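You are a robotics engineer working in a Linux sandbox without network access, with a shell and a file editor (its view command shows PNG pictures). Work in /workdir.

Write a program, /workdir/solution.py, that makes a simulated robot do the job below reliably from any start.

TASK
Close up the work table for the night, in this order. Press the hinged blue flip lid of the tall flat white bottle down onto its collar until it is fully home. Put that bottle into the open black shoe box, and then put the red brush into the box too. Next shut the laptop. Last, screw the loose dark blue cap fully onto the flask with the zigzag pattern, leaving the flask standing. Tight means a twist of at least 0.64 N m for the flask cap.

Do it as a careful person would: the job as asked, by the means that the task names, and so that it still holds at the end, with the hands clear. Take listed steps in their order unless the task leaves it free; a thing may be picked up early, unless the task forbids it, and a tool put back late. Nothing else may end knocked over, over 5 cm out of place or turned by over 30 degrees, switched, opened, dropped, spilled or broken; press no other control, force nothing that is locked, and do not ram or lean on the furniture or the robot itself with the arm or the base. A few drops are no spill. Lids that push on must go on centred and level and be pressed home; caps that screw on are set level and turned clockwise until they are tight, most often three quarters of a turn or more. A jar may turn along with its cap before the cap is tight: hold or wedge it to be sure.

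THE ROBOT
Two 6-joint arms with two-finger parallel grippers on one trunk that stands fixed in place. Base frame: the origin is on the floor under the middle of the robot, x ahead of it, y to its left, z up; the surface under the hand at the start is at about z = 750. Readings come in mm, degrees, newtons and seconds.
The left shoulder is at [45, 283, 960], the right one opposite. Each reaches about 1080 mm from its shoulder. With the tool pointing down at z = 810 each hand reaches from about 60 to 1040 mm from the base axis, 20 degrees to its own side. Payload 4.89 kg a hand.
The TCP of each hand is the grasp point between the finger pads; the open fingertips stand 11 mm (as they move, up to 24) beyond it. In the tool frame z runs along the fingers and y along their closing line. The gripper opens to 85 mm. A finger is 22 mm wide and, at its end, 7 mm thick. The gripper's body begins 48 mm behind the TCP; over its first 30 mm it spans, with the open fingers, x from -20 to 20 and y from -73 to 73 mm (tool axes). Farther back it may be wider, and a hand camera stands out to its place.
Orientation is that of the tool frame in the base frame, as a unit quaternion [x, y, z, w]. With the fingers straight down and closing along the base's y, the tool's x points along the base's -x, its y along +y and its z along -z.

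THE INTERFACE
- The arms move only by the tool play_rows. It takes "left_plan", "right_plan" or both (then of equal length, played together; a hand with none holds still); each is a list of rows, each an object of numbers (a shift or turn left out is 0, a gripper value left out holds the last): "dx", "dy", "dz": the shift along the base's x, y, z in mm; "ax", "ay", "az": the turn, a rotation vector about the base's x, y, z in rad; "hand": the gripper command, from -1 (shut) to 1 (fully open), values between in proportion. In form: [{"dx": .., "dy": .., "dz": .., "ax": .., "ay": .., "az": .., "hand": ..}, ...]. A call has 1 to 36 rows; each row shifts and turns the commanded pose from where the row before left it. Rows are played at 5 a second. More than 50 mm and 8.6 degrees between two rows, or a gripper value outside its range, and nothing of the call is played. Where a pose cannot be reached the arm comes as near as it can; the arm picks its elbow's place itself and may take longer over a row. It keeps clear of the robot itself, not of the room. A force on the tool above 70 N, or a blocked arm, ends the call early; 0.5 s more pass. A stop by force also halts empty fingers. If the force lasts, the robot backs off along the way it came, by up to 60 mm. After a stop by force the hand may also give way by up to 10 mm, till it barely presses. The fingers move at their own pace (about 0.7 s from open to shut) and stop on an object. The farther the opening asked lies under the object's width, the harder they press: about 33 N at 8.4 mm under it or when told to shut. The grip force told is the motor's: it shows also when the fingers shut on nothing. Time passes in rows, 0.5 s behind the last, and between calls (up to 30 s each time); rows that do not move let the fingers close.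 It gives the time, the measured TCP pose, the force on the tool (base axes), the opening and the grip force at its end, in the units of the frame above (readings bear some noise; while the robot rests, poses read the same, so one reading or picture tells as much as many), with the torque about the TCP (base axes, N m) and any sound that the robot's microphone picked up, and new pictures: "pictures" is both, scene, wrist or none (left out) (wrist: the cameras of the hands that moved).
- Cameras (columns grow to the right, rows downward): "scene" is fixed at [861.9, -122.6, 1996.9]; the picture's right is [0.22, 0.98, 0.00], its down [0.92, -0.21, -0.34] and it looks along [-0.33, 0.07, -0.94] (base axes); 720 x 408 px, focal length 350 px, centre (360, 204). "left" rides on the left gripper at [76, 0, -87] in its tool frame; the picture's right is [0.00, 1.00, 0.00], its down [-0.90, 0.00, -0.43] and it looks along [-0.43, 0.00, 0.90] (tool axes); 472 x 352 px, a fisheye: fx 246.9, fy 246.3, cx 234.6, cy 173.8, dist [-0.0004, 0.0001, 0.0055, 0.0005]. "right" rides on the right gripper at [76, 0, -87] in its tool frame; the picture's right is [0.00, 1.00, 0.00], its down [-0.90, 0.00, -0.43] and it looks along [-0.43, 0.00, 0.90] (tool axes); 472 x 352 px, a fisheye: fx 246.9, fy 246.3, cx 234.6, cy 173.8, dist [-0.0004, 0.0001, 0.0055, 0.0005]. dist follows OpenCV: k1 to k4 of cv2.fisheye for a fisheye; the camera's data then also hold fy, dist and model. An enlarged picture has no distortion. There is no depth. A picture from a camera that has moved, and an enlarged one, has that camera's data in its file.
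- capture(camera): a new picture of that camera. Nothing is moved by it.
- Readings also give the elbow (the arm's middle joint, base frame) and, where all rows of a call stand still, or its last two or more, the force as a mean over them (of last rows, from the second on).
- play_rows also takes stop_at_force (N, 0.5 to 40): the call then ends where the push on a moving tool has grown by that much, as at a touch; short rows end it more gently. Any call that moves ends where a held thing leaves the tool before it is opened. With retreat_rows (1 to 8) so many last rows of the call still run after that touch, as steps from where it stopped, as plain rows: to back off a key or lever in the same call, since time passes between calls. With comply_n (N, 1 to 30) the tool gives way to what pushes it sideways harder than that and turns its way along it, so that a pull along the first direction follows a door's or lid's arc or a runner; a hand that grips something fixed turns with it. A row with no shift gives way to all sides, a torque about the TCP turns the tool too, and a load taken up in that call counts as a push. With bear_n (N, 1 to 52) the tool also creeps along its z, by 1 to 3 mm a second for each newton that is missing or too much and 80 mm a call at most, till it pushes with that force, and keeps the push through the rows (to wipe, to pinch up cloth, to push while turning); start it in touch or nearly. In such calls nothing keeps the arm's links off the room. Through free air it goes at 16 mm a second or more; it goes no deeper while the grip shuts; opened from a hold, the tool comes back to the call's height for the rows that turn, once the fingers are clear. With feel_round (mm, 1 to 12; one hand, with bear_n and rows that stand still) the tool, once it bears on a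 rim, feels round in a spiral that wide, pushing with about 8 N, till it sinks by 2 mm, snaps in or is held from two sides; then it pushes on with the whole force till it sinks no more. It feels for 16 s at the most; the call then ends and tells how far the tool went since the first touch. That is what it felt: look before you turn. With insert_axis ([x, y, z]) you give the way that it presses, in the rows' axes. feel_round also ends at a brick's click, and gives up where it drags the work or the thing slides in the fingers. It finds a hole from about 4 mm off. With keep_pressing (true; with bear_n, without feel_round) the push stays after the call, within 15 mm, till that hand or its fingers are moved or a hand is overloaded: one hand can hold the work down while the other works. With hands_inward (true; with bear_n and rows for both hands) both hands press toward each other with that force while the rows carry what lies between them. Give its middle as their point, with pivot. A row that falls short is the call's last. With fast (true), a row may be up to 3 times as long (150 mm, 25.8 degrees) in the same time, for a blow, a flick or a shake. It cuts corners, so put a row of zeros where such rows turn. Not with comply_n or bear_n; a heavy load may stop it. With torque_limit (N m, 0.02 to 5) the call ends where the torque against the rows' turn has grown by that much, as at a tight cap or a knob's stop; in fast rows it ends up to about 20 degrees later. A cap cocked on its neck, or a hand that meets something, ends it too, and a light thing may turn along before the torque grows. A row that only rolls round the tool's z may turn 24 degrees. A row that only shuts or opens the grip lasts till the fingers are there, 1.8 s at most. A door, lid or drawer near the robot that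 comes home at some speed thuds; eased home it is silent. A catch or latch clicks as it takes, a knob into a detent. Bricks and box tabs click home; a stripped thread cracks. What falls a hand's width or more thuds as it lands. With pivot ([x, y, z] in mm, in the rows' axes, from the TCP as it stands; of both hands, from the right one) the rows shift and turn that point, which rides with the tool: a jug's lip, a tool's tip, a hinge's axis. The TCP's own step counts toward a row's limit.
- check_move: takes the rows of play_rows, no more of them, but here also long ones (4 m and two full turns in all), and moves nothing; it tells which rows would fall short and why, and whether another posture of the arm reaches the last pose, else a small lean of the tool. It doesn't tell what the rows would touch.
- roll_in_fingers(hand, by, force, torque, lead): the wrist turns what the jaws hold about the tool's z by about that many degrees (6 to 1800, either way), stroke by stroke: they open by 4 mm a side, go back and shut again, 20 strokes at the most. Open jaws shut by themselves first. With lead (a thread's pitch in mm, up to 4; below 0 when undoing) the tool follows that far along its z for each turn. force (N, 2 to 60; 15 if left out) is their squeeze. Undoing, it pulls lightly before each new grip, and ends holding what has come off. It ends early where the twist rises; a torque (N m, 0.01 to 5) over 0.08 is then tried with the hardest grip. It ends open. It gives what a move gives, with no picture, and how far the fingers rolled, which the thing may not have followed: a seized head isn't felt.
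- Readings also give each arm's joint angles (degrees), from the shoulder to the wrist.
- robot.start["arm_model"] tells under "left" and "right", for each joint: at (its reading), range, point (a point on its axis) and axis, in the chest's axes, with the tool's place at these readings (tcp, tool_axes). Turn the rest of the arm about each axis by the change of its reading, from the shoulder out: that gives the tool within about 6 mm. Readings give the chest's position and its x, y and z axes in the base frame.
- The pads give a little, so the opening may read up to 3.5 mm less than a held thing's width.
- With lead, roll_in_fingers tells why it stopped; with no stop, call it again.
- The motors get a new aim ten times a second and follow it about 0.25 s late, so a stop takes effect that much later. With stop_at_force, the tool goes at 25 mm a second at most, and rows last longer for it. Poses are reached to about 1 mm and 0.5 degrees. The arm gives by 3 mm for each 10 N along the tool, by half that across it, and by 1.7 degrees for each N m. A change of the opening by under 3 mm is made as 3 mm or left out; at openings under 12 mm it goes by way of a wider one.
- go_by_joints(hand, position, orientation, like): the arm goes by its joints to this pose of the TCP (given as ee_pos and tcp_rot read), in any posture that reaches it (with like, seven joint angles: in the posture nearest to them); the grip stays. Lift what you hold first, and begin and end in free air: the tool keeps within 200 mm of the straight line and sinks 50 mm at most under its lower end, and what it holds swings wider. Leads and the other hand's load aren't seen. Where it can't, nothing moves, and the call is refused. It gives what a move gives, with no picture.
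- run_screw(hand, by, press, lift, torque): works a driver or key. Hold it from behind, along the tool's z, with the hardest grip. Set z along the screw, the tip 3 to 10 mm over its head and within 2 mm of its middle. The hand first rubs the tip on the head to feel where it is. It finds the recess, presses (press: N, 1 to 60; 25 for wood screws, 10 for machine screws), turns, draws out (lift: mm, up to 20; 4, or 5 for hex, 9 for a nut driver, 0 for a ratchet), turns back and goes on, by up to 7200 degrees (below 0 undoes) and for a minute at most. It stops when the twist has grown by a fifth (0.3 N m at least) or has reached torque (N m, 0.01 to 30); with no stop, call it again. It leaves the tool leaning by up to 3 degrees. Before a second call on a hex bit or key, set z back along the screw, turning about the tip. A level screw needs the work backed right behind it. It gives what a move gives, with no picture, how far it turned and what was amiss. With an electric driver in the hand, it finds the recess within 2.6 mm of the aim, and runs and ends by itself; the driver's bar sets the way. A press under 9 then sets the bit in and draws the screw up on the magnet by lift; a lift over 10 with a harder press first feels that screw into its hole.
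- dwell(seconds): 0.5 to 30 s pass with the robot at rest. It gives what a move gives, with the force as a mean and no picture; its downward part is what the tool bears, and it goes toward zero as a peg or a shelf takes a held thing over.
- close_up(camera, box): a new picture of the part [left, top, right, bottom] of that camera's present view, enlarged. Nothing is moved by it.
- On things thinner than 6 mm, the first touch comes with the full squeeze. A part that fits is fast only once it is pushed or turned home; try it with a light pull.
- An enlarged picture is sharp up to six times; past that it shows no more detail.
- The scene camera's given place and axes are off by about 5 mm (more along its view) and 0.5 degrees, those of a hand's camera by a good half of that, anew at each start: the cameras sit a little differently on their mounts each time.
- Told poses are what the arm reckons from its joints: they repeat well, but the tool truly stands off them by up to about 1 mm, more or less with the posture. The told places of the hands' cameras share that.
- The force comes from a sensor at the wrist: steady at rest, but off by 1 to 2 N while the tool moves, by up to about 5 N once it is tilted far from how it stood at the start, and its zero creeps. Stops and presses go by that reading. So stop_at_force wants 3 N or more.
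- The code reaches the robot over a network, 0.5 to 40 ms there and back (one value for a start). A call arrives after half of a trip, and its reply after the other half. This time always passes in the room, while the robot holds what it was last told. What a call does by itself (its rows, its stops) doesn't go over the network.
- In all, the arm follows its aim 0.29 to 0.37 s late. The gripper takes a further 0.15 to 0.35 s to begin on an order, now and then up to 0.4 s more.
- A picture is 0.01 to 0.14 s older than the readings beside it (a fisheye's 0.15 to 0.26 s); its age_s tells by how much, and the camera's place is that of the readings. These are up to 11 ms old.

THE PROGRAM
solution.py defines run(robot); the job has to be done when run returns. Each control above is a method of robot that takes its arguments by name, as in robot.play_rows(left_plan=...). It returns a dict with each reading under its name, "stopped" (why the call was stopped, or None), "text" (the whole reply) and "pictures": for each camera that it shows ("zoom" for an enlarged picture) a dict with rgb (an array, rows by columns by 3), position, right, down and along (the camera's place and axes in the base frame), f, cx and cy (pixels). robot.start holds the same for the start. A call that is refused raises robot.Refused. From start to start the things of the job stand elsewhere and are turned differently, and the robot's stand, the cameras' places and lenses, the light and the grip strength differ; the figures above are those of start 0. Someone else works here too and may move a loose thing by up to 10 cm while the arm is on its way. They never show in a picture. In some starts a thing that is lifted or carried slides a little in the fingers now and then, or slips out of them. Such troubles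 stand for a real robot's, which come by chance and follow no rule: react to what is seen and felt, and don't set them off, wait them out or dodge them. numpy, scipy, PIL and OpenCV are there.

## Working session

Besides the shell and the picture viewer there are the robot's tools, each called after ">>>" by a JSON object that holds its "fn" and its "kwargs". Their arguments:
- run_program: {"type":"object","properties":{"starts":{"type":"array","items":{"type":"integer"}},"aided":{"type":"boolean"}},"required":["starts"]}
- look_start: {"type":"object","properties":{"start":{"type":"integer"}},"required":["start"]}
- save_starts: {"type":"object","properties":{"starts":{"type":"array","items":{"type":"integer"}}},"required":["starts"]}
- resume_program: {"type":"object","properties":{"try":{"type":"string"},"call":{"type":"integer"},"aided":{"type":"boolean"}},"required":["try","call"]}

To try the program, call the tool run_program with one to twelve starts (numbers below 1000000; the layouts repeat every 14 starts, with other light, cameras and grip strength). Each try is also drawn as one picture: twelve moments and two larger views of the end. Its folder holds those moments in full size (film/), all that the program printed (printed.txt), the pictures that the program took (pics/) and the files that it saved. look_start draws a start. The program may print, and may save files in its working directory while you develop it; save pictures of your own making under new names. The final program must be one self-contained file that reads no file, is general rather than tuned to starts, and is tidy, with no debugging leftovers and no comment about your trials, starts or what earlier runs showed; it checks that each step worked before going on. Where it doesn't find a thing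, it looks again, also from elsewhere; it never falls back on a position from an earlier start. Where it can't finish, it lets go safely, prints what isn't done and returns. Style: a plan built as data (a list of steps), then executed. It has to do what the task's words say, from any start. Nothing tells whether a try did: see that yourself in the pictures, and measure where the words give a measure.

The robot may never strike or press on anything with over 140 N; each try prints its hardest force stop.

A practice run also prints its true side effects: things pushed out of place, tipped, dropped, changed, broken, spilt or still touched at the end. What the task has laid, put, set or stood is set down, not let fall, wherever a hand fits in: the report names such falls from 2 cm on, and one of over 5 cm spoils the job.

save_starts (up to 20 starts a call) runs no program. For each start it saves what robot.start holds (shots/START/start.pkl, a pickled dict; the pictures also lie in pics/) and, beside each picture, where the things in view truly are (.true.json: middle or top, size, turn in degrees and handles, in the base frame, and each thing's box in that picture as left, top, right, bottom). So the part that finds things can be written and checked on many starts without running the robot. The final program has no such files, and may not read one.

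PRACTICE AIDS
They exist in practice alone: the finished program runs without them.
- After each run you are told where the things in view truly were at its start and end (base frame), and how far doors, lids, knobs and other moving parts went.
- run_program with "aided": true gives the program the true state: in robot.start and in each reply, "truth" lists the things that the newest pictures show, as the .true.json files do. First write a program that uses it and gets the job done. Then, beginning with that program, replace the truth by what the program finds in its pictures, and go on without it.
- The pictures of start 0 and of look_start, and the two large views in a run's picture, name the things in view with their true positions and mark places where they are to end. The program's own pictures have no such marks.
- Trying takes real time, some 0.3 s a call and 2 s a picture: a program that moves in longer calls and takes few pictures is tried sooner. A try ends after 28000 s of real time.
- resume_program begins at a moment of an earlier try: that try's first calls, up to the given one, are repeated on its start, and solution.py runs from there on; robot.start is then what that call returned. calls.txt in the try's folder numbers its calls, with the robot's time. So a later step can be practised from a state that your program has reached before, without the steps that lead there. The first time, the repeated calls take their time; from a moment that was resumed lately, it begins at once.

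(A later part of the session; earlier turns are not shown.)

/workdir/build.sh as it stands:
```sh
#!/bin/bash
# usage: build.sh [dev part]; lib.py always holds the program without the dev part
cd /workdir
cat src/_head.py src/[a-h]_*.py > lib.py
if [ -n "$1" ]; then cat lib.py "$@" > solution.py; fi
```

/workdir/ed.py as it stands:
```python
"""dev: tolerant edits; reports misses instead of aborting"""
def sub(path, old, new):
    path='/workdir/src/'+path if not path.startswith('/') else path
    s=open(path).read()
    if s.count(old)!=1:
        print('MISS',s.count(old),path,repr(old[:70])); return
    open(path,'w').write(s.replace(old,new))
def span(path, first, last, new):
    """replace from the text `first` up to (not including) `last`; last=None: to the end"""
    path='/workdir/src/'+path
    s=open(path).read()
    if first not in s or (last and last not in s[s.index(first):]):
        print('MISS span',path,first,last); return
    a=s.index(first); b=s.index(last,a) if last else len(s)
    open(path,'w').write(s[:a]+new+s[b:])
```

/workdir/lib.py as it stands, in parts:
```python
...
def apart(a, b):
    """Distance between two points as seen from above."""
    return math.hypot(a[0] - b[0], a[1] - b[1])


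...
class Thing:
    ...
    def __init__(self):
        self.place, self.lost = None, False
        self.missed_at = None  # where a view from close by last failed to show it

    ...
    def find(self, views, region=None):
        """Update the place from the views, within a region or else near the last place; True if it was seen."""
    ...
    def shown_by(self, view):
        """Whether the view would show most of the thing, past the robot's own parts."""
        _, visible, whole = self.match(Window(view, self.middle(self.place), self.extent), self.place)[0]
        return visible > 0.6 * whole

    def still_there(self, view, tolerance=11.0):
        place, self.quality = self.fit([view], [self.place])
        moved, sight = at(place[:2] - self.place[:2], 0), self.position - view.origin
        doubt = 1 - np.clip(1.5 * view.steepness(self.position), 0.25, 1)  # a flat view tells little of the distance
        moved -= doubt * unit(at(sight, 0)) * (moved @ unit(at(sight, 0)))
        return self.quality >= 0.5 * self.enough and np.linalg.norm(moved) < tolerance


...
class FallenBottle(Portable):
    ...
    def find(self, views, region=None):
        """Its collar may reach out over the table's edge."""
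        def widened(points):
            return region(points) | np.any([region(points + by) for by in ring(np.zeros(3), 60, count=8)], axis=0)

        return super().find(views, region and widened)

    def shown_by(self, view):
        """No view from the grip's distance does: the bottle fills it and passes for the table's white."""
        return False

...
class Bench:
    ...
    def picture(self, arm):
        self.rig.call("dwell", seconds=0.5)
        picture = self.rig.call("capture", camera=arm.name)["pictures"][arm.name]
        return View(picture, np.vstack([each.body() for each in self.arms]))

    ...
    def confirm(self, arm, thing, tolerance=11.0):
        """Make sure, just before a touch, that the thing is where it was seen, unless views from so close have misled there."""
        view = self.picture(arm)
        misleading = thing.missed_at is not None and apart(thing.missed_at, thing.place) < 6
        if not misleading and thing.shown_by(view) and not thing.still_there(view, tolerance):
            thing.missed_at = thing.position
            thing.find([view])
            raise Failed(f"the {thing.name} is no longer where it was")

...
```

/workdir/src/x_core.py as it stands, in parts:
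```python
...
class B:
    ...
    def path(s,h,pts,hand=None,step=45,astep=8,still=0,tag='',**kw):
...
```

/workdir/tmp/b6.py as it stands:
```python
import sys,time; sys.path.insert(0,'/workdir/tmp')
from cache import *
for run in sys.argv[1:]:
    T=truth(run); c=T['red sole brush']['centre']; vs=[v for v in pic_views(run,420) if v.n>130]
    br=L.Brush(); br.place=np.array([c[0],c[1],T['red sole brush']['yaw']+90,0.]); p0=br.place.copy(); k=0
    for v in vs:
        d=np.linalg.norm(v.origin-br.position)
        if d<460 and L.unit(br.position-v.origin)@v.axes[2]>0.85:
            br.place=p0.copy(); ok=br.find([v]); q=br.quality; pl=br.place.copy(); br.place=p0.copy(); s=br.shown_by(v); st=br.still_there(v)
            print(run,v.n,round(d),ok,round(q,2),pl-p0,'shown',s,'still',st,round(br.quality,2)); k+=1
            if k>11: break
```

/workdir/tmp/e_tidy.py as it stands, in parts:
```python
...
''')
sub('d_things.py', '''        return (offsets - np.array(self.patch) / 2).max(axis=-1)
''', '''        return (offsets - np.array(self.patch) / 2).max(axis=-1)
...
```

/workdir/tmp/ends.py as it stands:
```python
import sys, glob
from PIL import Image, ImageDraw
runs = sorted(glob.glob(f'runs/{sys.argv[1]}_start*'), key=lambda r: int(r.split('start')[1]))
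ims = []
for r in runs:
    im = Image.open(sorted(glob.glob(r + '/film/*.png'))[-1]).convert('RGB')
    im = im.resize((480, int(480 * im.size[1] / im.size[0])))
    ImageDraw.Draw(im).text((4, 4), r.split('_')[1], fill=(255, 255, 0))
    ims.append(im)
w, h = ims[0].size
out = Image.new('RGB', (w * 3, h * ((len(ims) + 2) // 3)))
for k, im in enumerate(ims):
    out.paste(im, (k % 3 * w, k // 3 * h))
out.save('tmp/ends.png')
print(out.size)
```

>>> {"fn": "run_program", "kwargs": {"starts": [160,161,162,163,164,165,166,167,168,169,170,171]}}

```text
start 160: the program ran to its end; ended at 704 s after 351 calls; force stops 0; side effects: none; picture: runs/065_start160/film.png
truly, at the start (base frame, mm): cream cleaner flip lid middle [504.0, -11.0, 974.0], turned to 110.0 degrees (shut 0.0, open 150.0); cream cleaner middle [534.0, -11.0, 853.0], turned 90.0 degrees; shoe box middle [596.0, 355.0, 808.0], turned 90.0 degrees; red sole brush middle [676.0, -41.0, 770.0], turned 78.0 degrees; laptop lid middle [728.0, 218.0, 866.0], turned to 111.0 degrees (shut 0.0, open 111.0); zigzag-patterned flask middle [392.0, -107.0, 850.0], turned -31.0 degrees; foam cleaner pump middle [646.0, 27.0, 908.0], slid to -0.0 (shut 0.0, open 13.0); pump collar middle [650.0, 29.0, 823.0], turned -60.0 degrees; steel bowl middle [687.0, -194.0, 798.0], turned 90.0 degrees; foam cleaner bottle middle [650.0, 29.0, 812.0], turned -60.0 degrees; narrow detail brush middle [682.0, -377.0, 755.0], turned 107.0 degrees; flask cap middle [450.0, -400.0, 761.0], turned 90.0 degrees
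truly, at the end (base frame, mm): cream cleaner flip lid middle [600.0, 454.0, 964.0], turned to -0.0 degrees (shut 0.0, open 150.0); cream cleaner middle [600.0, 454.0, 857.0], turned 178.0 degrees; shoe box middle [596.0, 355.0, 808.0], turned 90.0 degrees; red sole brush middle [596.0, 306.0, 774.0], turned 179.0 degrees; laptop lid middle [873.0, 178.0, 771.0], turned to -0.0 degrees (shut 0.0, open 111.0); zigzag-patterned flask middle [391.0, -107.0, 850.0], turned -33.0 degrees
truly, parts that move: cream cleaner flip lid turns from 0 (shut) to 150 (open) degrees: 110 at the start, -0 to 110 on the way, -0 at the end; laptop lid turns from 0 (shut) to 111 (open) degrees: 111 at the start, -0 to 111 on the way, -0 at the end; foam cleaner pump slides from 0 (shut) to 13 (open) mm: -0 at the start, -0 to -0 on the way, -0 at the end; tongue of the black right trainer turns from 0 (shut) to 50 (open) degrees: -0 at the start, -0 to -0 on the way, -0 at the end; laptop grave key slides from 0 (shut) to 2 (open) mm: -0 at the start, -0 to -0 on the way, -0 at the end; laptop tab key slides from 0 (shut) to 2 (open) mm: -0 at the start, -0 to -0 on the way, -0 at the end; tongue of the black left trainer turns from 0 (shut) to 50 (open) degrees: -0 at the start, -0 to -0 on the way, -0 at the end; laptop one key slides from 0 (shut) to 2 (open) mm: -0 at the start, -0 to -0 on the way, -0 at the end
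1. find the things on the table
2. press the bottle's flip lid home
  the flip lid was pressed down to +0.0 mm from home
3. put the bottle into the box
4. put the brush into the box
5. shut the laptop
  the laptop's lid was pressed down to +1.7 mm from shut
6. screw the cap onto the flask
  the cap met a twist of 0.92 N m after 351 degrees
7. take the hands clear
Done.

start 161: the program ran to its end; ended at 768 s after 405 calls; force stops 0; side effects: none; picture: runs/065_start161/film.png
truly, at the start (base frame, mm): cream cleaner flip lid middle [309.0, 92.0, 974.0], turned to 110.0 degrees (shut 0.0, open 150.0); cream cleaner middle [339.0, 94.0, 853.0], turned 93.0 degrees; shoe box middle [398.0, 338.0, 808.0], turned -44.0 degrees; red sole brush middle [676.0, 9.0, 770.0], turned 78.0 degrees; laptop lid middle [728.0, 268.0, 866.0], turned to 111.0 degrees (shut 0.0, open 111.0); zigzag-patterned flask middle [470.0, -91.0, 850.0], turned -54.0 degrees; foam cleaner pump middle [646.0, 77.0, 908.0], slid to -0.0 (shut 0.0, open 13.0); pump collar middle [650.0, 79.0, 823.0], turned -60.0 degrees; foam cleaner bottle middle [650.0, 79.0, 812.0], turned -60.0 degrees
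truly, at the end (base frame, mm): cream cleaner flip lid middle [322.0, 409.0, 964.0], turned to -0.0 degrees (shut 0.0, open 150.0); cream cleaner middle [322.0, 408.0, 857.0], turned -136.0 degrees; shoe box middle [398.0, 338.0, 808.0], turned -44.0 degrees; red sole brush middle [419.0, 319.0, 774.0], turned -132.0 degrees; laptop lid middle [873.0, 228.0, 771.0], turned to -0.0 degrees (shut 0.0, open 111.0); zigzag-patterned flask middle [470.0, -91.0, 850.0], turned -66.0 degrees
truly, parts that move: cream cleaner flip lid turns from 0 (shut) to 150 (open) degrees: 110 at the start, -0 to 110 on the way, -0 at the end; laptop lid turns from 0 (shut) to 111 (open) degrees: 111 at the start, -0 to 111 on the way, -0 at the end; foam cleaner pump slides from 0 (shut) to 13 (open) mm: -0 at the start, -0 to -0 on the way, -0 at the end; tongue of the black right trainer turns from 0 (shut) to 50 (open) degrees: -0 at the start, -0 to -0 on the way, -0 at the end; tongue of the black left trainer turns from 0 (shut) to 50 (open) degrees: -0 at the start, -0 to -0 on the way, -0 at the end; laptop grave key slides from 0 (shut) to 2 (open) mm: -0 at the start, -0 to -0 on the way, -0 at the end; laptop one key slides from 0 (shut) to 2 (open) mm: -0 at the start, -0 to -0 on the way, -0 at the end; laptop two key slides from 0 (shut) to 2 (open) mm: -0 at the start, -0 to -0 on the way, -0 at the end
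1. find the things on the table
2. press the bottle's flip lid home
  the flip lid was pressed down to +0.2 mm from home
3. put the bottle into the box
4. put the brush into the box
  the brush is no longer where it was
  the jaws shut to 0 mm, not on the brush
5. shut the laptop
  the laptop's lid was pressed down to +1.7 mm from shut
6. screw the cap onto the flask
  the cap met a twist of 0.92 N m after 362 degrees
7. take the hands clear
Done.

start 162: the program ran to its end; ended at 731 s after 349 calls; force stops 0; side effects: none; picture: runs/065_start162/film.png
truly, at the start (base frame, mm): cream cleaner flip lid middle [545.0, -30.0, 974.0], turned to 110.0 degrees (shut 0.0, open 150.0); cream cleaner middle [570.0, -13.0, 853.0], turned 123.0 degrees; shoe box middle [538.0, 328.0, 808.0], turned 130.0 degrees; red sole brush middle [726.0, 9.0, 770.0], turned 78.0 degrees; laptop lid middle [778.0, 268.0, 866.0], turned to 111.0 degrees (shut 0.0, open 111.0); zigzag-patterned flask middle [434.0, -146.0, 850.0], turned -143.0 degrees; foam cleaner pump middle [696.0, 77.0, 908.0], slid to -0.0 (shut 0.0, open 13.0); pump collar middle [700.0, 79.0, 823.0], turned -60.0 degrees; steel bowl middle [737.0, -144.0, 798.0], turned 90.0 degrees
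truly, at the end (base frame, mm): cream cleaner flip lid middle [471.0, 406.0, 964.0], turned to -0.0 degrees (shut 0.0, open 150.0); cream cleaner middle [471.0, 407.0, 857.0], turned 39.0 degrees; shoe box middle [538.0, 328.0, 808.0], turned 130.0 degrees; red sole brush middle [569.0, 290.0, 774.0], turned -140.0 degrees; laptop lid middle [923.0, 228.0, 771.0], turned to -0.0 degrees (shut 0.0, open 111.0); zigzag-patterned flask middle [433.0, -146.0, 850.0], turned -154.0 degrees
truly, parts that move: cream cleaner flip lid turns from 0 (shut) to 150 (open) degrees: 110 at the start, -0 to 110 on the way, -0 at the end; laptop lid turns from 0 (shut) to 111 (open) degrees: 111 at the start, -0 to 111 on the way, -0 at the end; foam cleaner pump slides from 0 (shut) to 13 (open) mm: -0 at the start, -0 to -0 on the way, -0 at the end; tongue of the black right trainer turns from 0 (shut) to 50 (open) degrees: -0 at the start, -0 to -0 on the way, -0 at the end; tongue of the black left trainer turns from 0 (shut) to 50 (open) degrees: -0 at the start, -0 to -0 on the way, -0 at the end; laptop tab key slides from 0 (shut) to 2 (open) mm: -0 at the start, -0 to -0 on the way, -0 at the end; laptop one key slides from 0 (shut) to 2 (open) mm: -0 at the start, -0 to -0 on the way, -0 at the end; laptop caps key slides from 0 (shut) to 2 (open) mm: -0 at the start, -0 to -0 on the way, -0 at the end
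1. find the things on the table
2. press the bottle's flip lid home
  the flip lid was pressed down to +0.0 mm from home
3. put the bottle into the box
4. put the brush into the box
5. shut the laptop
  the laptop's lid was pressed down to +2.0 mm from shut
6. screw the cap onto the flask
  the cap met a twist of 0.92 N m after 362 degrees
7. take the hands clear
Done.

start 163: the program ran to its end; ended at 627 s after 338 calls; force stops 0; side effects: none; picture: runs/065_start163/film.png
truly, at the start (base frame, mm): cream cleaner flip lid middle [325.0, 116.0, 974.0], turned to 110.0 degrees (shut 0.0, open 150.0); cream cleaner middle [296.0, 125.0, 853.0], turned -107.0 degrees; shoe box middle [529.0, 395.0, 808.0], turned 167.0 degrees; red sole brush middle [676.0, 59.0, 770.0], turned 78.0 degrees; laptop lid middle [728.0, 318.0, 866.0], turned to 111.0 degrees (shut 0.0, open 111.0); zigzag-patterned flask middle [474.0, -95.0, 850.0], turned -126.0 degrees; foam cleaner pump middle [646.0, 127.0, 908.0], slid to -0.0 (shut 0.0, open 13.0); pump collar middle [650.0, 129.0, 823.0], turned -60.0 degrees
truly, at the end (base frame, mm): cream cleaner flip lid middle [431.0, 415.0, 964.0], turned to -0.0 degrees (shut 0.0, open 150.0); cream cleaner middle [431.0, 415.0, 857.0], turned 74.0 degrees; shoe box middle [529.0, 395.0, 808.0], turned 167.0 degrees; red sole brush middle [568.0, 383.0, 774.0], turned -103.0 degrees; laptop lid middle [873.0, 278.0, 771.0], turned to -0.0 degrees (shut 0.0, open 111.0); zigzag-patterned flask middle [474.0, -96.0, 850.0], turned -130.0 degrees
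truly, parts that move: cream cleaner flip lid turns from 0 (shut) to 150 (open) degrees: 110 at the start, -0 to 110 on the way, -0 at the end; laptop lid turns from 0 (shut) to 111 (open) degrees: 111 at the start, -0 to 111 on the way, -0 at the end; foam cleaner pump slides from 0 (shut) to 13 (open) mm: -0 at the start, -0 to -0 on the way, -0 at the end; tongue of the black right trainer turns from 0 (shut) to 50 (open) degrees: -0 at the start, -0 to -0 on the way, -0 at the end; tongue of the black left trainer turns from 0 (shut) to 50 (open) degrees: -0 at the start, -0 to -0 on the way, -0 at the end; laptop grave key slides from 0 (shut) to 2 (open) mm: -0 at the start, -0 to -0 on the way, -0 at the end; laptop one key slides from 0 (shut) to 2 (open) mm: -0 at the start, -0 to -0 on the way, -0 at the end; laptop tab key slides from 0 (shut) to 2 (open) mm: -0 at the start, -0 to -0 on the way, -0 at the end
1. find the things on the table
2. press the bottle's flip lid home
  the flip lid was pressed down to +0.1 mm from home
3. put the bottle into the box
4. put the brush into the box
5. shut the laptop
  the laptop's lid was pressed down to +1.7 mm from shut
6. screw the cap onto the flask
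  the cap met a twist of 0.92 N m after 354 degrees
7. take the hands clear
Done.

start 164: the program ran to its end; ended at 720 s after 364 calls; force stops 0; side effects: none; picture: runs/065_start164/film.png
truly, at the start (base frame, mm): cream cleaner flip lid middle [373.0, -214.0, 974.0], turned to 110.0 degrees (shut 0.0, open 150.0); cream cleaner middle [343.0, -220.0, 853.0], turned -78.0 degrees; shoe box middle [428.0, 386.0, 808.0], turned -39.0 degrees; red sole brush middle [676.0, 9.0, 770.0], turned 78.0 degrees; laptop lid middle [728.0, 268.0, 866.0], turned to 111.0 degrees (shut 0.0, open 111.0); zigzag-patterned flask middle [434.0, -89.0, 850.0], turned -152.0 degrees; foam cleaner pump middle [646.0, 77.0, 908.0], slid to -0.0 (shut 0.0, open 13.0); pump collar middle [650.0, 79.0, 823.0], turned -60.0 degrees; foam cleaner bottle middle [650.0, 79.0, 812.0], turned -60.0 degrees; flask cap middle [450.0, -350.0, 761.0], turned 90.0 degrees; steel bowl middle [687.0, -144.0, 798.0], turned 90.0 degrees
truly, at the end (base frame, mm): cream cleaner flip lid middle [352.0, 448.0, 964.0], turned to -0.0 degrees (shut 0.0, open 150.0); cream cleaner middle [352.0, 448.0, 857.0], turned -129.0 degrees; shoe box middle [428.0, 386.0, 808.0], turned -39.0 degrees; red sole brush middle [459.0, 361.0, 774.0], turned 51.0 degrees; laptop lid middle [873.0, 228.0, 771.0], turned to -0.0 degrees (shut 0.0, open 111.0); zigzag-patterned flask middle [434.0, -91.0, 850.0], turned -155.0 degrees
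truly, parts that move: cream cleaner flip lid turns from 0 (shut) to 150 (open) degrees: 110 at the start, -0 to 110 on the way, -0 at the end; laptop lid turns from 0 (shut) to 111 (open) degrees: 111 at the start, -0 to 111 on the way, -0 at the end; foam cleaner pump slides from 0 (shut) to 13 (open) mm: -0 at the start, -0 to -0 on the way, -0 at the end; laptop grave key slides from 0 (shut) to 2 (open) mm: -0 at the start, -0 to -0 on the way, -0 at the end; laptop one key slides from 0 (shut) to 2 (open) mm: -0 at the start, -0 to -0 on the way, -0 at the end; laptop two key slides from 0 (shut) to 2 (open) mm: -0 at the start, -0 to -0 on the way, -0 at the end; laptop three key slides from 0 (shut) to 2 (open) mm: -0 at the start, -0 to -0 on the way, -0 at the end; laptop tab key slides from 0 (shut) to 2 (open) mm: -0 at the start, -0 to -0 on the way, -0 at the end
1. find the things on the table
2. press the bottle's flip lid home
  the flip lid was pressed down to +0.3 mm from home
3. put the bottle into the box
4. put the brush into the box
5. shut the laptop
  the laptop's lid was pressed down to +1.3 mm from shut
6. screw the cap onto the flask
  the cap met a twist of 0.92 N m after 353 degrees
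7. take the hands clear
Done.

start 165: the program ran to its end; ended at 676 s after 362 calls; force stops 0; side effects: none; picture: runs/065_start165/film.png
truly, at the start (base frame, mm): cream cleaner flip lid middle [481.0, -114.0, 974.0], turned to 110.0 degrees (shut 0.0, open 150.0); cream cleaner middle [463.0, -139.0, 853.0], turned -36.0 degrees; shoe box middle [497.0, 350.0, 808.0], turned -56.0 degrees; red sole brush middle [618.0, 124.0, 770.0], turned 97.0 degrees; laptop lid middle [777.0, 218.0, 866.0], turned to 111.0 degrees (shut 0.0, open 111.0); zigzag-patterned flask middle [467.0, -489.0, 850.0], turned -102.0 degrees; flask cap middle [500.0, -400.0, 761.0], turned 90.0 degrees; stiff nylon shoe brush middle [725.0, -458.0, 768.0], turned 99.0 degrees
truly, at the end (base frame, mm): cream cleaner flip lid middle [553.0, 267.0, 964.0], turned to -0.0 degrees (shut 0.0, open 150.0); cream cleaner middle [553.0, 267.0, 857.0], turned 35.0 degrees; shoe box middle [497.0, 350.0, 808.0], turned -56.0 degrees; red sole brush middle [468.0, 393.0, 774.0], turned 34.0 degrees; laptop lid middle [923.0, 178.0, 771.0], turned to -0.0 degrees (shut 0.0, open 111.0); zigzag-patterned flask middle [466.0, -487.0, 850.0], turned -111.0 degrees; flask cap middle [466.0, -487.0, 962.0], turned 64.0 degrees
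truly, parts that move: cream cleaner flip lid turns from 0 (shut) to 150 (open) degrees: 110 at the start, -0 to 110 on the way, -0 at the end; laptop lid turns from 0 (shut) to 111 (open) degrees: 111 at the start, -0 to 111 on the way, -0 at the end; foam cleaner pump slides from 0 (shut) to 13 (open) mm: -0 at the start, -0 to -0 on the way, -0 at the end; laptop three key slides from 0 (shut) to 2 (open) mm: -0 at the start, -0 to -0 on the way, -0 at the end; laptop tab key slides from 0 (shut) to 2 (open) mm: -0 at the start, -0 to -0 on the way, -0 at the end; laptop caps key slides from 0 (shut) to 2 (open) mm: -0 at the start, -0 to -0 on the way, -0 at the end; laptop shift key slides from 0 (shut) to 2 (open) mm: -0 at the start, -0 to -0 on the way, -0 at the end; laptop ctrl key slides from 0 (shut) to 2 (open) mm: -0 at the start, -0 to -0 on the way, -0 at the end
1. find the things on the table
2. press the bottle's flip lid home
  the flip lid was pressed down to +0.7 mm from home
3. put the bottle into the box
4. put the brush into the box
5. shut the laptop
  the laptop's lid was pressed down to +1.9 mm from shut
6. screw the cap onto the flask
  the cap met a twist of 0.76 N m after 357 degrees
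7. take the hands clear
Done.

start 166: the program ran to its end; ended at 638 s after 343 calls; force stops 0; side effects: none; picture: runs/065_start166/film.png
truly, at the start (base frame, mm): cream cleaner flip lid middle [328.0, -4.0, 974.0], turned to 110.0 degrees (shut 0.0, open 150.0); cream cleaner middle [345.0, 21.0, 853.0], turned 146.0 degrees; shoe box middle [505.0, 381.0, 808.0], turned 146.0 degrees; red sole brush middle [676.0, 9.0, 770.0], turned 78.0 degrees; laptop lid middle [728.0, 268.0, 866.0], turned to 111.0 degrees (shut 0.0, open 111.0); zigzag-patterned flask middle [515.0, -148.0, 850.0], turned 91.0 degrees; foam cleaner pump middle [646.0, 77.0, 908.0], slid to -0.0 (shut 0.0, open 13.0); steel bowl middle [687.0, -144.0, 798.0], turned 90.0 degrees; pump collar middle [650.0, 79.0, 823.0], turned -60.0 degrees; narrow detail brush middle [682.0, -327.0, 755.0], turned 107.0 degrees; stiff nylon shoe brush middle [675.0, -408.0, 768.0], turned 99.0 degrees; flask cap middle [450.0, -350.0, 761.0], turned 90.0 degrees; foam cleaner bottle middle [650.0, 79.0, 812.0], turned -60.0 degrees
truly, at the end (base frame, mm): cream cleaner flip lid middle [423.0, 437.0, 964.0], turned to -0.0 degrees (shut 0.0, open 150.0); cream cleaner middle [423.0, 437.0, 857.0], turned -122.0 degrees; shoe box middle [505.0, 381.0, 808.0], turned 146.0 degrees; red sole brush middle [546.0, 355.0, 774.0], turned -123.0 degrees; laptop lid middle [873.0, 228.0, 771.0], turned to -0.0 degrees (shut 0.0, open 111.0); zigzag-patterned flask middle [514.0, -148.0, 850.0], turned 87.0 degrees
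truly, parts that move: cream cleaner flip lid turns from 0 (shut) to 150 (open) degrees: 110 at the start, -0 to 110 on the way, -0 at the end; laptop lid turns from 0 (shut) to 111 (open) degrees: 111 at the start, -0 to 111 on the way, -0 at the end; foam cleaner pump slides from 0 (shut) to 13 (open) mm: -0 at the start, -0 to -0 on the way, -0 at the end; tongue of the black right trainer turns from 0 (shut) to 50 (open) degrees: -0 at the start, -0 to -0 on the way, -0 at the end; tongue of the black left trainer turns from 0 (shut) to 50 (open) degrees: -0 at the start, -0 to -0 on the way, -0 at the end; laptop grave key slides from 0 (shut) to 2 (open) mm: -0 at the start, -0 to -0 on the way, -0 at the end; laptop one key slides from 0 (shut) to 2 (open) mm: -0 at the start, -0 to -0 on the way, -0 at the end; laptop two key slides from 0 (shut) to 2 (open) mm: -0 at the start, -0 to -0 on the way, -0 at the end
1. find the things on the table
2. press the bottle's flip lid home
  the flip lid was pressed down to -0.1 mm from home
3. put the bottle into the box
4. put the brush into the box
5. shut the laptop
  the laptop's lid was pressed down to +1.7 mm from shut
6. screw the cap onto the flask
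  the cap met a twist of 0.92 N m after 354 degrees
7. take the hands clear
Done.

start 167: the program ran to its end; ended at 708 s after 362 calls; force stops 0; side effects: none; picture: runs/065_start167/film.png
truly, at the start (base frame, mm): cream cleaner flip lid middle [512.0, 210.0, 974.0], turned to 110.0 degrees (shut 0.0, open 150.0); cream cleaner middle [508.0, 180.0, 853.0], turned -7.0 degrees; shoe box middle [472.0, 423.0, 808.0], turned 159.0 degrees; red sole brush middle [726.0, 9.0, 770.0], turned 78.0 degrees; laptop lid middle [778.0, 268.0, 866.0], turned to 111.0 degrees (shut 0.0, open 111.0); zigzag-patterned flask middle [497.0, -146.0, 850.0], turned -86.0 degrees; foam cleaner pump middle [696.0, 77.0, 908.0], slid to -0.0 (shut 0.0, open 13.0); pump collar middle [700.0, 79.0, 823.0], turned -60.0 degrees
truly, at the end (base frame, mm): cream cleaner flip lid middle [379.0, 459.0, 964.0], turned to -0.0 degrees (shut 0.0, open 150.0); cream cleaner middle [379.0, 459.0, 857.0], turned 72.0 degrees; shoe box middle [472.0, 423.0, 808.0], turned 159.0 degrees; red sole brush middle [515.0, 407.0, 774.0], turned -110.0 degrees; laptop lid middle [923.0, 228.0, 771.0], turned to -0.0 degrees (shut 0.0, open 111.0); zigzag-patterned flask middle [497.0, -145.0, 850.0], turned -95.0 degrees
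truly, parts that move: cream cleaner flip lid turns from 0 (shut) to 150 (open) degrees: 110 at the start, -0 to 110 on the way, -0 at the end; laptop lid turns from 0 (shut) to 111 (open) degrees: 111 at the start, -0 to 111 on the way, -0 at the end; foam cleaner pump slides from 0 (shut) to 13 (open) mm: -0 at the start, -0 to -0 on the way, -0 at the end; tongue of the black right trainer turns from 0 (shut) to 50 (open) degrees: -0 at the start, -0 to -0 on the way, -0 at the end; tongue of the black left trainer turns from 0 (shut) to 50 (open) degrees: -0 at the start, -0 to -0 on the way, -0 at the end; laptop tab key slides from 0 (shut) to 2 (open) mm: -0 at the start, -0 to -0 on the way, -0 at the end; laptop caps key slides from 0 (shut) to 2 (open) mm: -0 at the start, -0 to -0 on the way, -0 at the end; laptop shift key slides from 0 (shut) to 2 (open) mm: -0 at the start, -0 to -0 on the way, -0 at the end
1. find the things on the table
2. press the bottle's flip lid home
  the flip lid was pressed down to +0.0 mm from home
3. put the bottle into the box
4. put the brush into the box
  the fingers did not come down on the brush
5. shut the laptop
  the laptop's lid was pressed down to +1.8 mm from shut
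6. screw the cap onto the flask
  the cap met a twist of 0.92 N m after 359 degrees
7. take the hands clear
Done.

start 168: the program ran to its end; ended at 761 s after 395 calls; force stops 0; side effects: none; picture: runs/065_start168/film.png
truly, at the start (base frame, mm): cream cleaner flip lid middle [360.0, 52.0, 974.0], turned to 110.0 degrees (shut 0.0, open 150.0); cream cleaner middle [385.0, 35.0, 853.0], turned 56.0 degrees; shoe box middle [456.0, 375.0, 808.0], turned -173.0 degrees; red sole brush middle [726.0, 9.0, 770.0], turned 78.0 degrees; laptop lid middle [778.0, 268.0, 866.0], turned to 111.0 degrees (shut 0.0, open 111.0); zigzag-patterned flask middle [522.0, -465.0, 850.0], turned 49.0 degrees; foam cleaner pump middle [696.0, 77.0, 908.0], slid to -0.0 (shut 0.0, open 13.0); pump collar middle [700.0, 79.0, 823.0], turned -60.0 degrees; foam cleaner bottle middle [700.0, 79.0, 812.0], turned -60.0 degrees; flask cap middle [500.0, -350.0, 761.0], turned 90.0 degrees
truly, at the end (base frame, mm): cream cleaner flip lid middle [356.0, 360.0, 964.0], turned to -0.0 degrees (shut 0.0, open 150.0); cream cleaner middle [356.0, 360.0, 857.0], turned -83.0 degrees; shoe box middle [456.0, 375.0, 808.0], turned -174.0 degrees; red sole brush middle [495.0, 378.0, 774.0], turned -84.0 degrees; laptop lid middle [923.0, 228.0, 771.0], turned to -0.0 degrees (shut 0.0, open 111.0); zigzag-patterned flask middle [521.0, -465.0, 850.0], turned 40.0 degrees; flask cap middle [521.0, -465.0, 962.0], turned -54.0 degrees
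truly, parts that move: cream cleaner flip lid turns from 0 (shut) to 150 (open) degrees: 110 at the start, -0 to 110 on the way, -0 at the end; laptop lid turns from 0 (shut) to 111 (open) degrees: 111 at the start, -0 to 111 on the way, -0 at the end; foam cleaner pump slides from 0 (shut) to 13 (open) mm: -0 at the start, -0 to -0 on the way, -0 at the end; laptop tab key slides from 0 (shut) to 2 (open) mm: -0 at the start, -0 to -0 on the way, -0 at the end; laptop grave key slides from 0 (shut) to 2 (open) mm: -0 at the start, -0 to -0 on the way, -0 at the end; laptop two key slides from 0 (shut) to 2 (open) mm: -0 at the start, -0 to -0 on the way, -0 at the end; laptop three key slides from 0 (shut) to 2 (open) mm: -0 at the start, -0 to -0 on the way, -0 at the end; laptop q key slides from 0 (shut) to 2 (open) mm: -0 at the start, -0 to -0 on the way, -0 at the end
1. find the things on the table
2. press the bottle's flip lid home
  the flip lid was pressed down to +0.0 mm from home
3. put the bottle into the box
4. put the brush into the box
  the brush is no longer where it was
5. shut the laptop
  the laptop's lid was pressed down to +1.9 mm from shut
6. screw the cap onto the flask
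  the cap met a twist of 0.92 N m after 357 degrees
7. take the hands clear
Done.

start 169: the program ran to its end; ended at 656 s after 344 calls; force stops 0; side effects: none; picture: runs/065_start169/film.png
truly, at the start (base frame, mm): cream cleaner flip lid middle [514.0, 150.0, 974.0], turned to 110.0 degrees (shut 0.0, open 150.0); cream cleaner middle [543.0, 141.0, 853.0], turned 74.0 degrees; shoe box middle [435.0, 434.0, 808.0], turned -165.0 degrees; red sole brush middle [676.0, 9.0, 770.0], turned 78.0 degrees; laptop lid middle [728.0, 268.0, 866.0], turned to 111.0 degrees (shut 0.0, open 111.0); zigzag-patterned flask middle [453.0, -151.0, 850.0], turned 52.0 degrees; foam cleaner pump middle [646.0, 77.0, 908.0], slid to -0.0 (shut 0.0, open 13.0); steel bowl middle [687.0, -144.0, 798.0], turned 90.0 degrees; pump collar middle [650.0, 79.0, 823.0], turned -60.0 degrees; flask cap middle [450.0, -350.0, 761.0], turned 90.0 degrees
truly, at the end (base frame, mm): cream cleaner flip lid middle [533.0, 462.0, 964.0], turned to -0.0 degrees (shut 0.0, open 150.0); cream cleaner middle [533.0, 462.0, 857.0], turned 104.0 degrees; shoe box middle [435.0, 434.0, 808.0], turned -165.0 degrees; red sole brush middle [399.0, 424.0, 774.0], turned -75.0 degrees; laptop lid middle [873.0, 228.0, 771.0], turned to -0.0 degrees (shut 0.0, open 111.0); zigzag-patterned flask middle [453.0, -152.0, 850.0], turned 50.0 degrees
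truly, parts that move: cream cleaner flip lid turns from 0 (shut) to 150 (open) degrees: 110 at the start, -0 to 110 on the way, -0 at the end; laptop lid turns from 0 (shut) to 111 (open) degrees: 111 at the start, -0 to 111 on the way, -0 at the end; foam cleaner pump slides from 0 (shut) to 13 (open) mm: -0 at the start, -0 to -0 on the way, -0 at the end; tongue of the black right trainer turns from 0 (shut) to 50 (open) degrees: -0 at the start, -0 to -0 on the way, -0 at the end; tongue of the black left trainer turns from 0 (shut) to 50 (open) degrees: -0 at the start, -0 to -0 on the way, -0 at the end; laptop esc key slides from 0 (shut) to 2 (open) mm: -0 at the start, -0 to -0 on the way, -0 at the end; laptop f one key slides from 0 (shut) to 2 (open) mm: -0 at the start, -0 to -0 on the way, -0 at the end; laptop f two key slides from 0 (shut) to 2 (open) mm: -0 at the start, -0 to -0 on the way, -0 at the end
1. find the things on the table
2. press the bottle's flip lid home
  the flip lid was pressed down to +0.5 mm from home
3. put the bottle into the box
4. put the brush into the box
5. shut the laptop
  the laptop's lid was pressed down to +2.5 mm from shut
6. screw the cap onto the flask
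  the cap met a twist of 0.92 N m after 351 degrees
7. take the hands clear
Done.

start 170: the program ran to its end; ended at 692 s after 348 calls; force stops 0; side effects: none; picture: runs/065_start170/film.png
truly, at the start (base frame, mm): cream cleaner flip lid middle [496.0, -111.0, 974.0], turned to 110.0 degrees (shut 0.0, open 150.0); cream cleaner middle [488.0, -140.0, 853.0], turned -15.0 degrees; shoe box middle [509.0, 306.0, 808.0], turned -146.0 degrees; red sole brush middle [676.0, 9.0, 770.0], turned 78.0 degrees; laptop lid middle [728.0, 268.0, 866.0], turned to 111.0 degrees (shut 0.0, open 111.0); zigzag-patterned flask middle [412.0, -243.0, 850.0], turned -95.0 degrees; foam cleaner pump middle [646.0, 77.0, 908.0], slid to -0.0 (shut 0.0, open 13.0); pump collar middle [650.0, 79.0, 823.0], turned -60.0 degrees; steel bowl middle [687.0, -144.0, 798.0], turned 90.0 degrees
truly, at the end (base frame, mm): cream cleaner flip lid middle [425.0, 252.0, 964.0], turned to -0.0 degrees (shut 0.0, open 150.0); cream cleaner middle [426.0, 252.0, 857.0], turned -57.0 degrees; shoe box middle [509.0, 306.0, 808.0], turned -146.0 degrees; red sole brush middle [553.0, 336.0, 774.0], turned -57.0 degrees; laptop lid middle [873.0, 228.0, 771.0], turned to -0.0 degrees (shut 0.0, open 111.0); zigzag-patterned flask middle [412.0, -244.0, 850.0], turned -99.0 degrees
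truly, parts that move: cream cleaner flip lid turns from 0 (shut) to 150 (open) degrees: 110 at the start, -0 to 110 on the way, -0 at the end; laptop lid turns from 0 (shut) to 111 (open) degrees: 111 at the start, -0 to 111 on the way, -0 at the end; foam cleaner pump slides from 0 (shut) to 13 (open) mm: -0 at the start, -0 to -0 on the way, -0 at the end; tongue of the black right trainer turns from 0 (shut) to 50 (open) degrees: -0 at the start, -0 to -0 on the way, -0 at the end; tongue of the black left trainer turns from 0 (shut) to 50 (open) degrees: -0 at the start, -0 to -0 on the way, -0 at the end; laptop grave key slides from 0 (shut) to 2 (open) mm: -0 at the start, -0 to -0 on the way, -0 at the end; laptop one key slides from 0 (shut) to 2 (open) mm: -0 at the start, -0 to -0 on the way, -0 at the end; laptop two key slides from 0 (shut) to 2 (open) mm: -0 at the start, -0 to -0 on the way, -0 at the end
1. find the things on the table
2. press the bottle's flip lid home
  the flip lid was pressed down to -0.2 mm from home
3. put the bottle into the box
4. put the brush into the box
5. shut the laptop
  the laptop's lid was pressed down to +1.6 mm from shut
6. screw the cap onto the flask
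  the cap met a twist of 0.92 N m after 353 degrees
7. take the hands clear
Done.

start 171: the program ran to its end; ended at 677 s after 347 calls; force stops 0; side effects: none; picture: runs/065_start171/film.png
truly, at the start (base frame, mm): cream cleaner flip lid middle [499.0, -156.0, 974.0], turned to 110.0 degrees (shut 0.0, open 150.0); cream cleaner middle [471.0, -168.0, 853.0], turned -66.0 degrees; shoe box middle [433.0, 177.0, 808.0], turned -104.0 degrees; red sole brush middle [676.0, 9.0, 770.0], turned 78.0 degrees; laptop lid middle [728.0, 268.0, 866.0], turned to 111.0 degrees (shut 0.0, open 111.0); zigzag-patterned flask middle [345.0, -115.0, 850.0], turned -173.0 degrees; foam cleaner pump middle [646.0, 77.0, 908.0], slid to -0.0 (shut 0.0, open 13.0); pump collar middle [650.0, 79.0, 823.0], turned -60.0 degrees; foam cleaner bottle middle [650.0, 79.0, 812.0], turned -60.0 degrees; flask cap middle [450.0, -350.0, 761.0], turned 90.0 degrees; steel bowl middle [687.0, -144.0, 798.0], turned 90.0 degrees
truly, at the end (base frame, mm): cream cleaner flip lid middle [408.0, 80.0, 964.0], turned to -0.0 degrees (shut 0.0, open 150.0); cream cleaner middle [408.0, 81.0, 857.0], turned -13.0 degrees; shoe box middle [433.0, 177.0, 808.0], turned -105.0 degrees; red sole brush middle [443.0, 217.0, 774.0], turned -14.0 degrees; laptop lid middle [873.0, 228.0, 771.0], turned to -0.0 degrees (shut 0.0, open 111.0); zigzag-patterned flask middle [344.0, -115.0, 850.0], turned -176.0 degrees
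truly, parts that move: cream cleaner flip lid turns from 0 (shut) to 150 (open) degrees: 110 at the start, -0 to 110 on the way, -0 at the end; laptop lid turns from 0 (shut) to 111 (open) degrees: 111 at the start, -0 to 111 on the way, -0 at the end; foam cleaner pump slides from 0 (shut) to 13 (open) mm: -0 at the start, -0 to -0 on the way, -0 at the end; laptop esc key slides from 0 (shut) to 2 (open) mm: -0 at the start, -0 to -0 on the way, -0 at the end; laptop f one key slides from 0 (shut) to 2 (open) mm: -0 at the start, -0 to -0 on the way, -0 at the end; laptop f two key slides from 0 (shut) to 2 (open) mm: -0 at the start, -0 to -0 on the way, -0 at the end; laptop grave key slides from 0 (shut) to 2 (open) mm: -0 at the start, -0 to -0 on the way, -0 at the end; laptop one key slides from 0 (shut) to 2 (open) mm: -0 at the start, -0 to -0 on the way, -0 at the end
1. find the things on the table
2. press the bottle's flip lid home
  the flip lid was pressed down to -0.3 mm from home
3. put the bottle into the box
4. put the brush into the box
5. shut the laptop
  the laptop's lid was pressed down to +1.3 mm from shut
6. screw the cap onto the flask
  the cap met a twist of 0.92 N m after 353 degrees
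7. take the hands clear
Done.
```

```bash
cd /workdir; python3 tmp/ends.py 065; cat /tmp/s2.txt | grep -v '\[\]$' | cut -c1-250; wc -l < /tmp/s2.txt; OMP_NUM_THREADS=1 timeout 300 python3 tmp/b6.py 065_start161 065_start167
```

```text
(1440, 1200)
12
065_start161 161 341 True 0.93 [4.6 5.6 0.5 0. ] shown True still True 0.92
065_start161 164 339 True 0.88 [-5.2  1.   0.8  0. ] shown True still True 0.85
065_start161 168 340 True 0.88 [ 3.2 -6.2  1.3  0. ] shown True still True 0.9
065_start161 173 260 True 0.68 [-6.3 -0.5  0.8  0. ] shown True still True 0.98
065_start161 188 340 True 0.9 [4.2 5.2 0.2 0. ] shown True still True 0.93
065_start161 192 340 True 0.85 [-6.1  1.4  0.8  0. ] shown True still True 0.84
065_start161 195 341 True 0.89 [ 3.1 -5.8  1.3  0. ] shown True still True 0.9
065_start161 200 258 True 0.69 [-6.3 -0.1  0.8  0. ] shown True still True 0.98
065_start161 203 233 True 0.72 [ 35.5 -42.3   0.2   0. ] shown True still False 0.7
065_start161 206 210 True 0.6 [ 38.5 -43.5  -0.5   0. ] shown True still False 0.61
065_start161 209 191 True 0.62 [ 40.7 -47.5  -3.7   0. ] shown True still False 0.65
065_start161 227 341 True 0.92 [ 45.8 -37.5   1.    0. ] shown True still False 0.93
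065_start167 162 340 True 0.92 [-0.9  2.5 -0.1  0. ] shown True still True 0.93
065_start167 166 340 True 0.89 [-1.  -0.9  0.4  0. ] shown True still True 0.91
065_start167 169 340 True 0.9 [ 3.  -0.8  0.3  0. ] shown True still True 0.9
065_start167 189 339 True 0.77 [ 80.6 -30.   -0.8   0. ] shown True still False 0.77
065_start167 192 340 True 0.85 [ 75.8 -29.7   1.    0. ] shown True still False 0.87
065_start167 195 340 True 0.93 [ 79.1 -27.6   0.7   0. ] shown True still False -0.38
065_start167 200 428 True 0.85 [ 80.5 -27.1   0.4   0. ] shown True still False 0.89
065_start167 203 304 True 0.69 [ 75.2 -27.8   0.3   0. ] shown True still False 0.69
065_start167 207 430 True 0.86 [ 79.9 -32.5   0.    0. ] shown True still False 0.93
065_start167 221 357 True 0.88 [-106.2    8.5    0.4    0. ] shown True still False -0.7
065_start167 224 378 True 0.87 [-110.1    8.1    0.6    0. ] shown True still False -1.0
065_start167 227 335 True 0.92 [-109.7   12.3    0.5    0. ] shown True still False -1.0
```

View /workdir/tmp/ends.png

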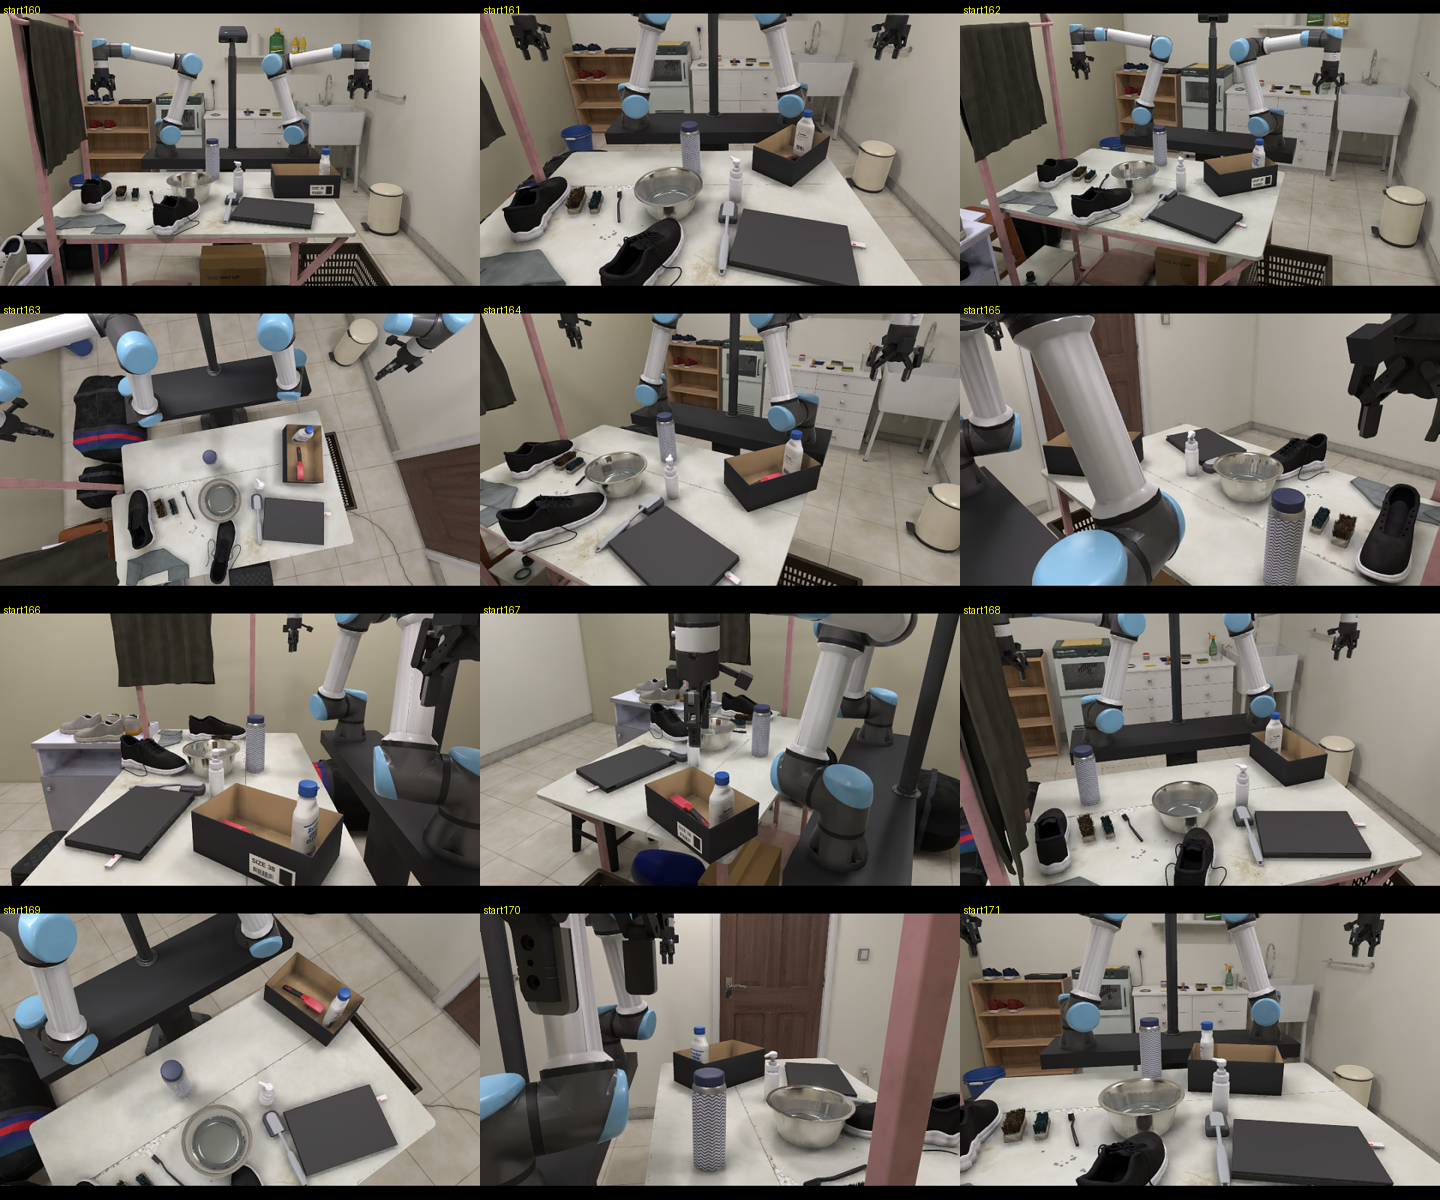

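```bash
cd /workdir; cat > /tmp/e.py <<'EOF'
import sys; sys.path.insert(0,'.')
from ed import *
span('e_bench.py','''        """Make sure, just before a touch''','''            thing.find([view])''','''        """Make sure, just before a touch, that the thing is where it was seen; less strictly where views from so close have misled."""
        view = self.picture(arm)
        alarms = sum(apart(position, thing.place) < 6 for position in thing.missed_at)
        if alarms < 2 and thing.shown_by(view) and not thing.still_there(view, tolerance * (1 + alarms)):
            thing.missed_at.append(thing.position)
''')
sub('d_things.py','''        self.missed_at = None  # where a view from close by last failed to show it''','''        self.missed_at = []  # where views from close by have failed to show it''')
EOF
python3 /tmp/e.py; ./build.sh; python3 tmp/unused.py | tail -2; cp lib.py solution.py; cp lib.py tmp/v066.py; grep -n "missed_at" solution.py
```

```text
146 2061
undefined set()
695:        self.missed_at = []  # where views from close by have failed to show it
1332:        alarms = sum(apart(position, thing.place) < 6 for position in thing.missed_at)
1334:            thing.missed_at.append(thing.position)
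```

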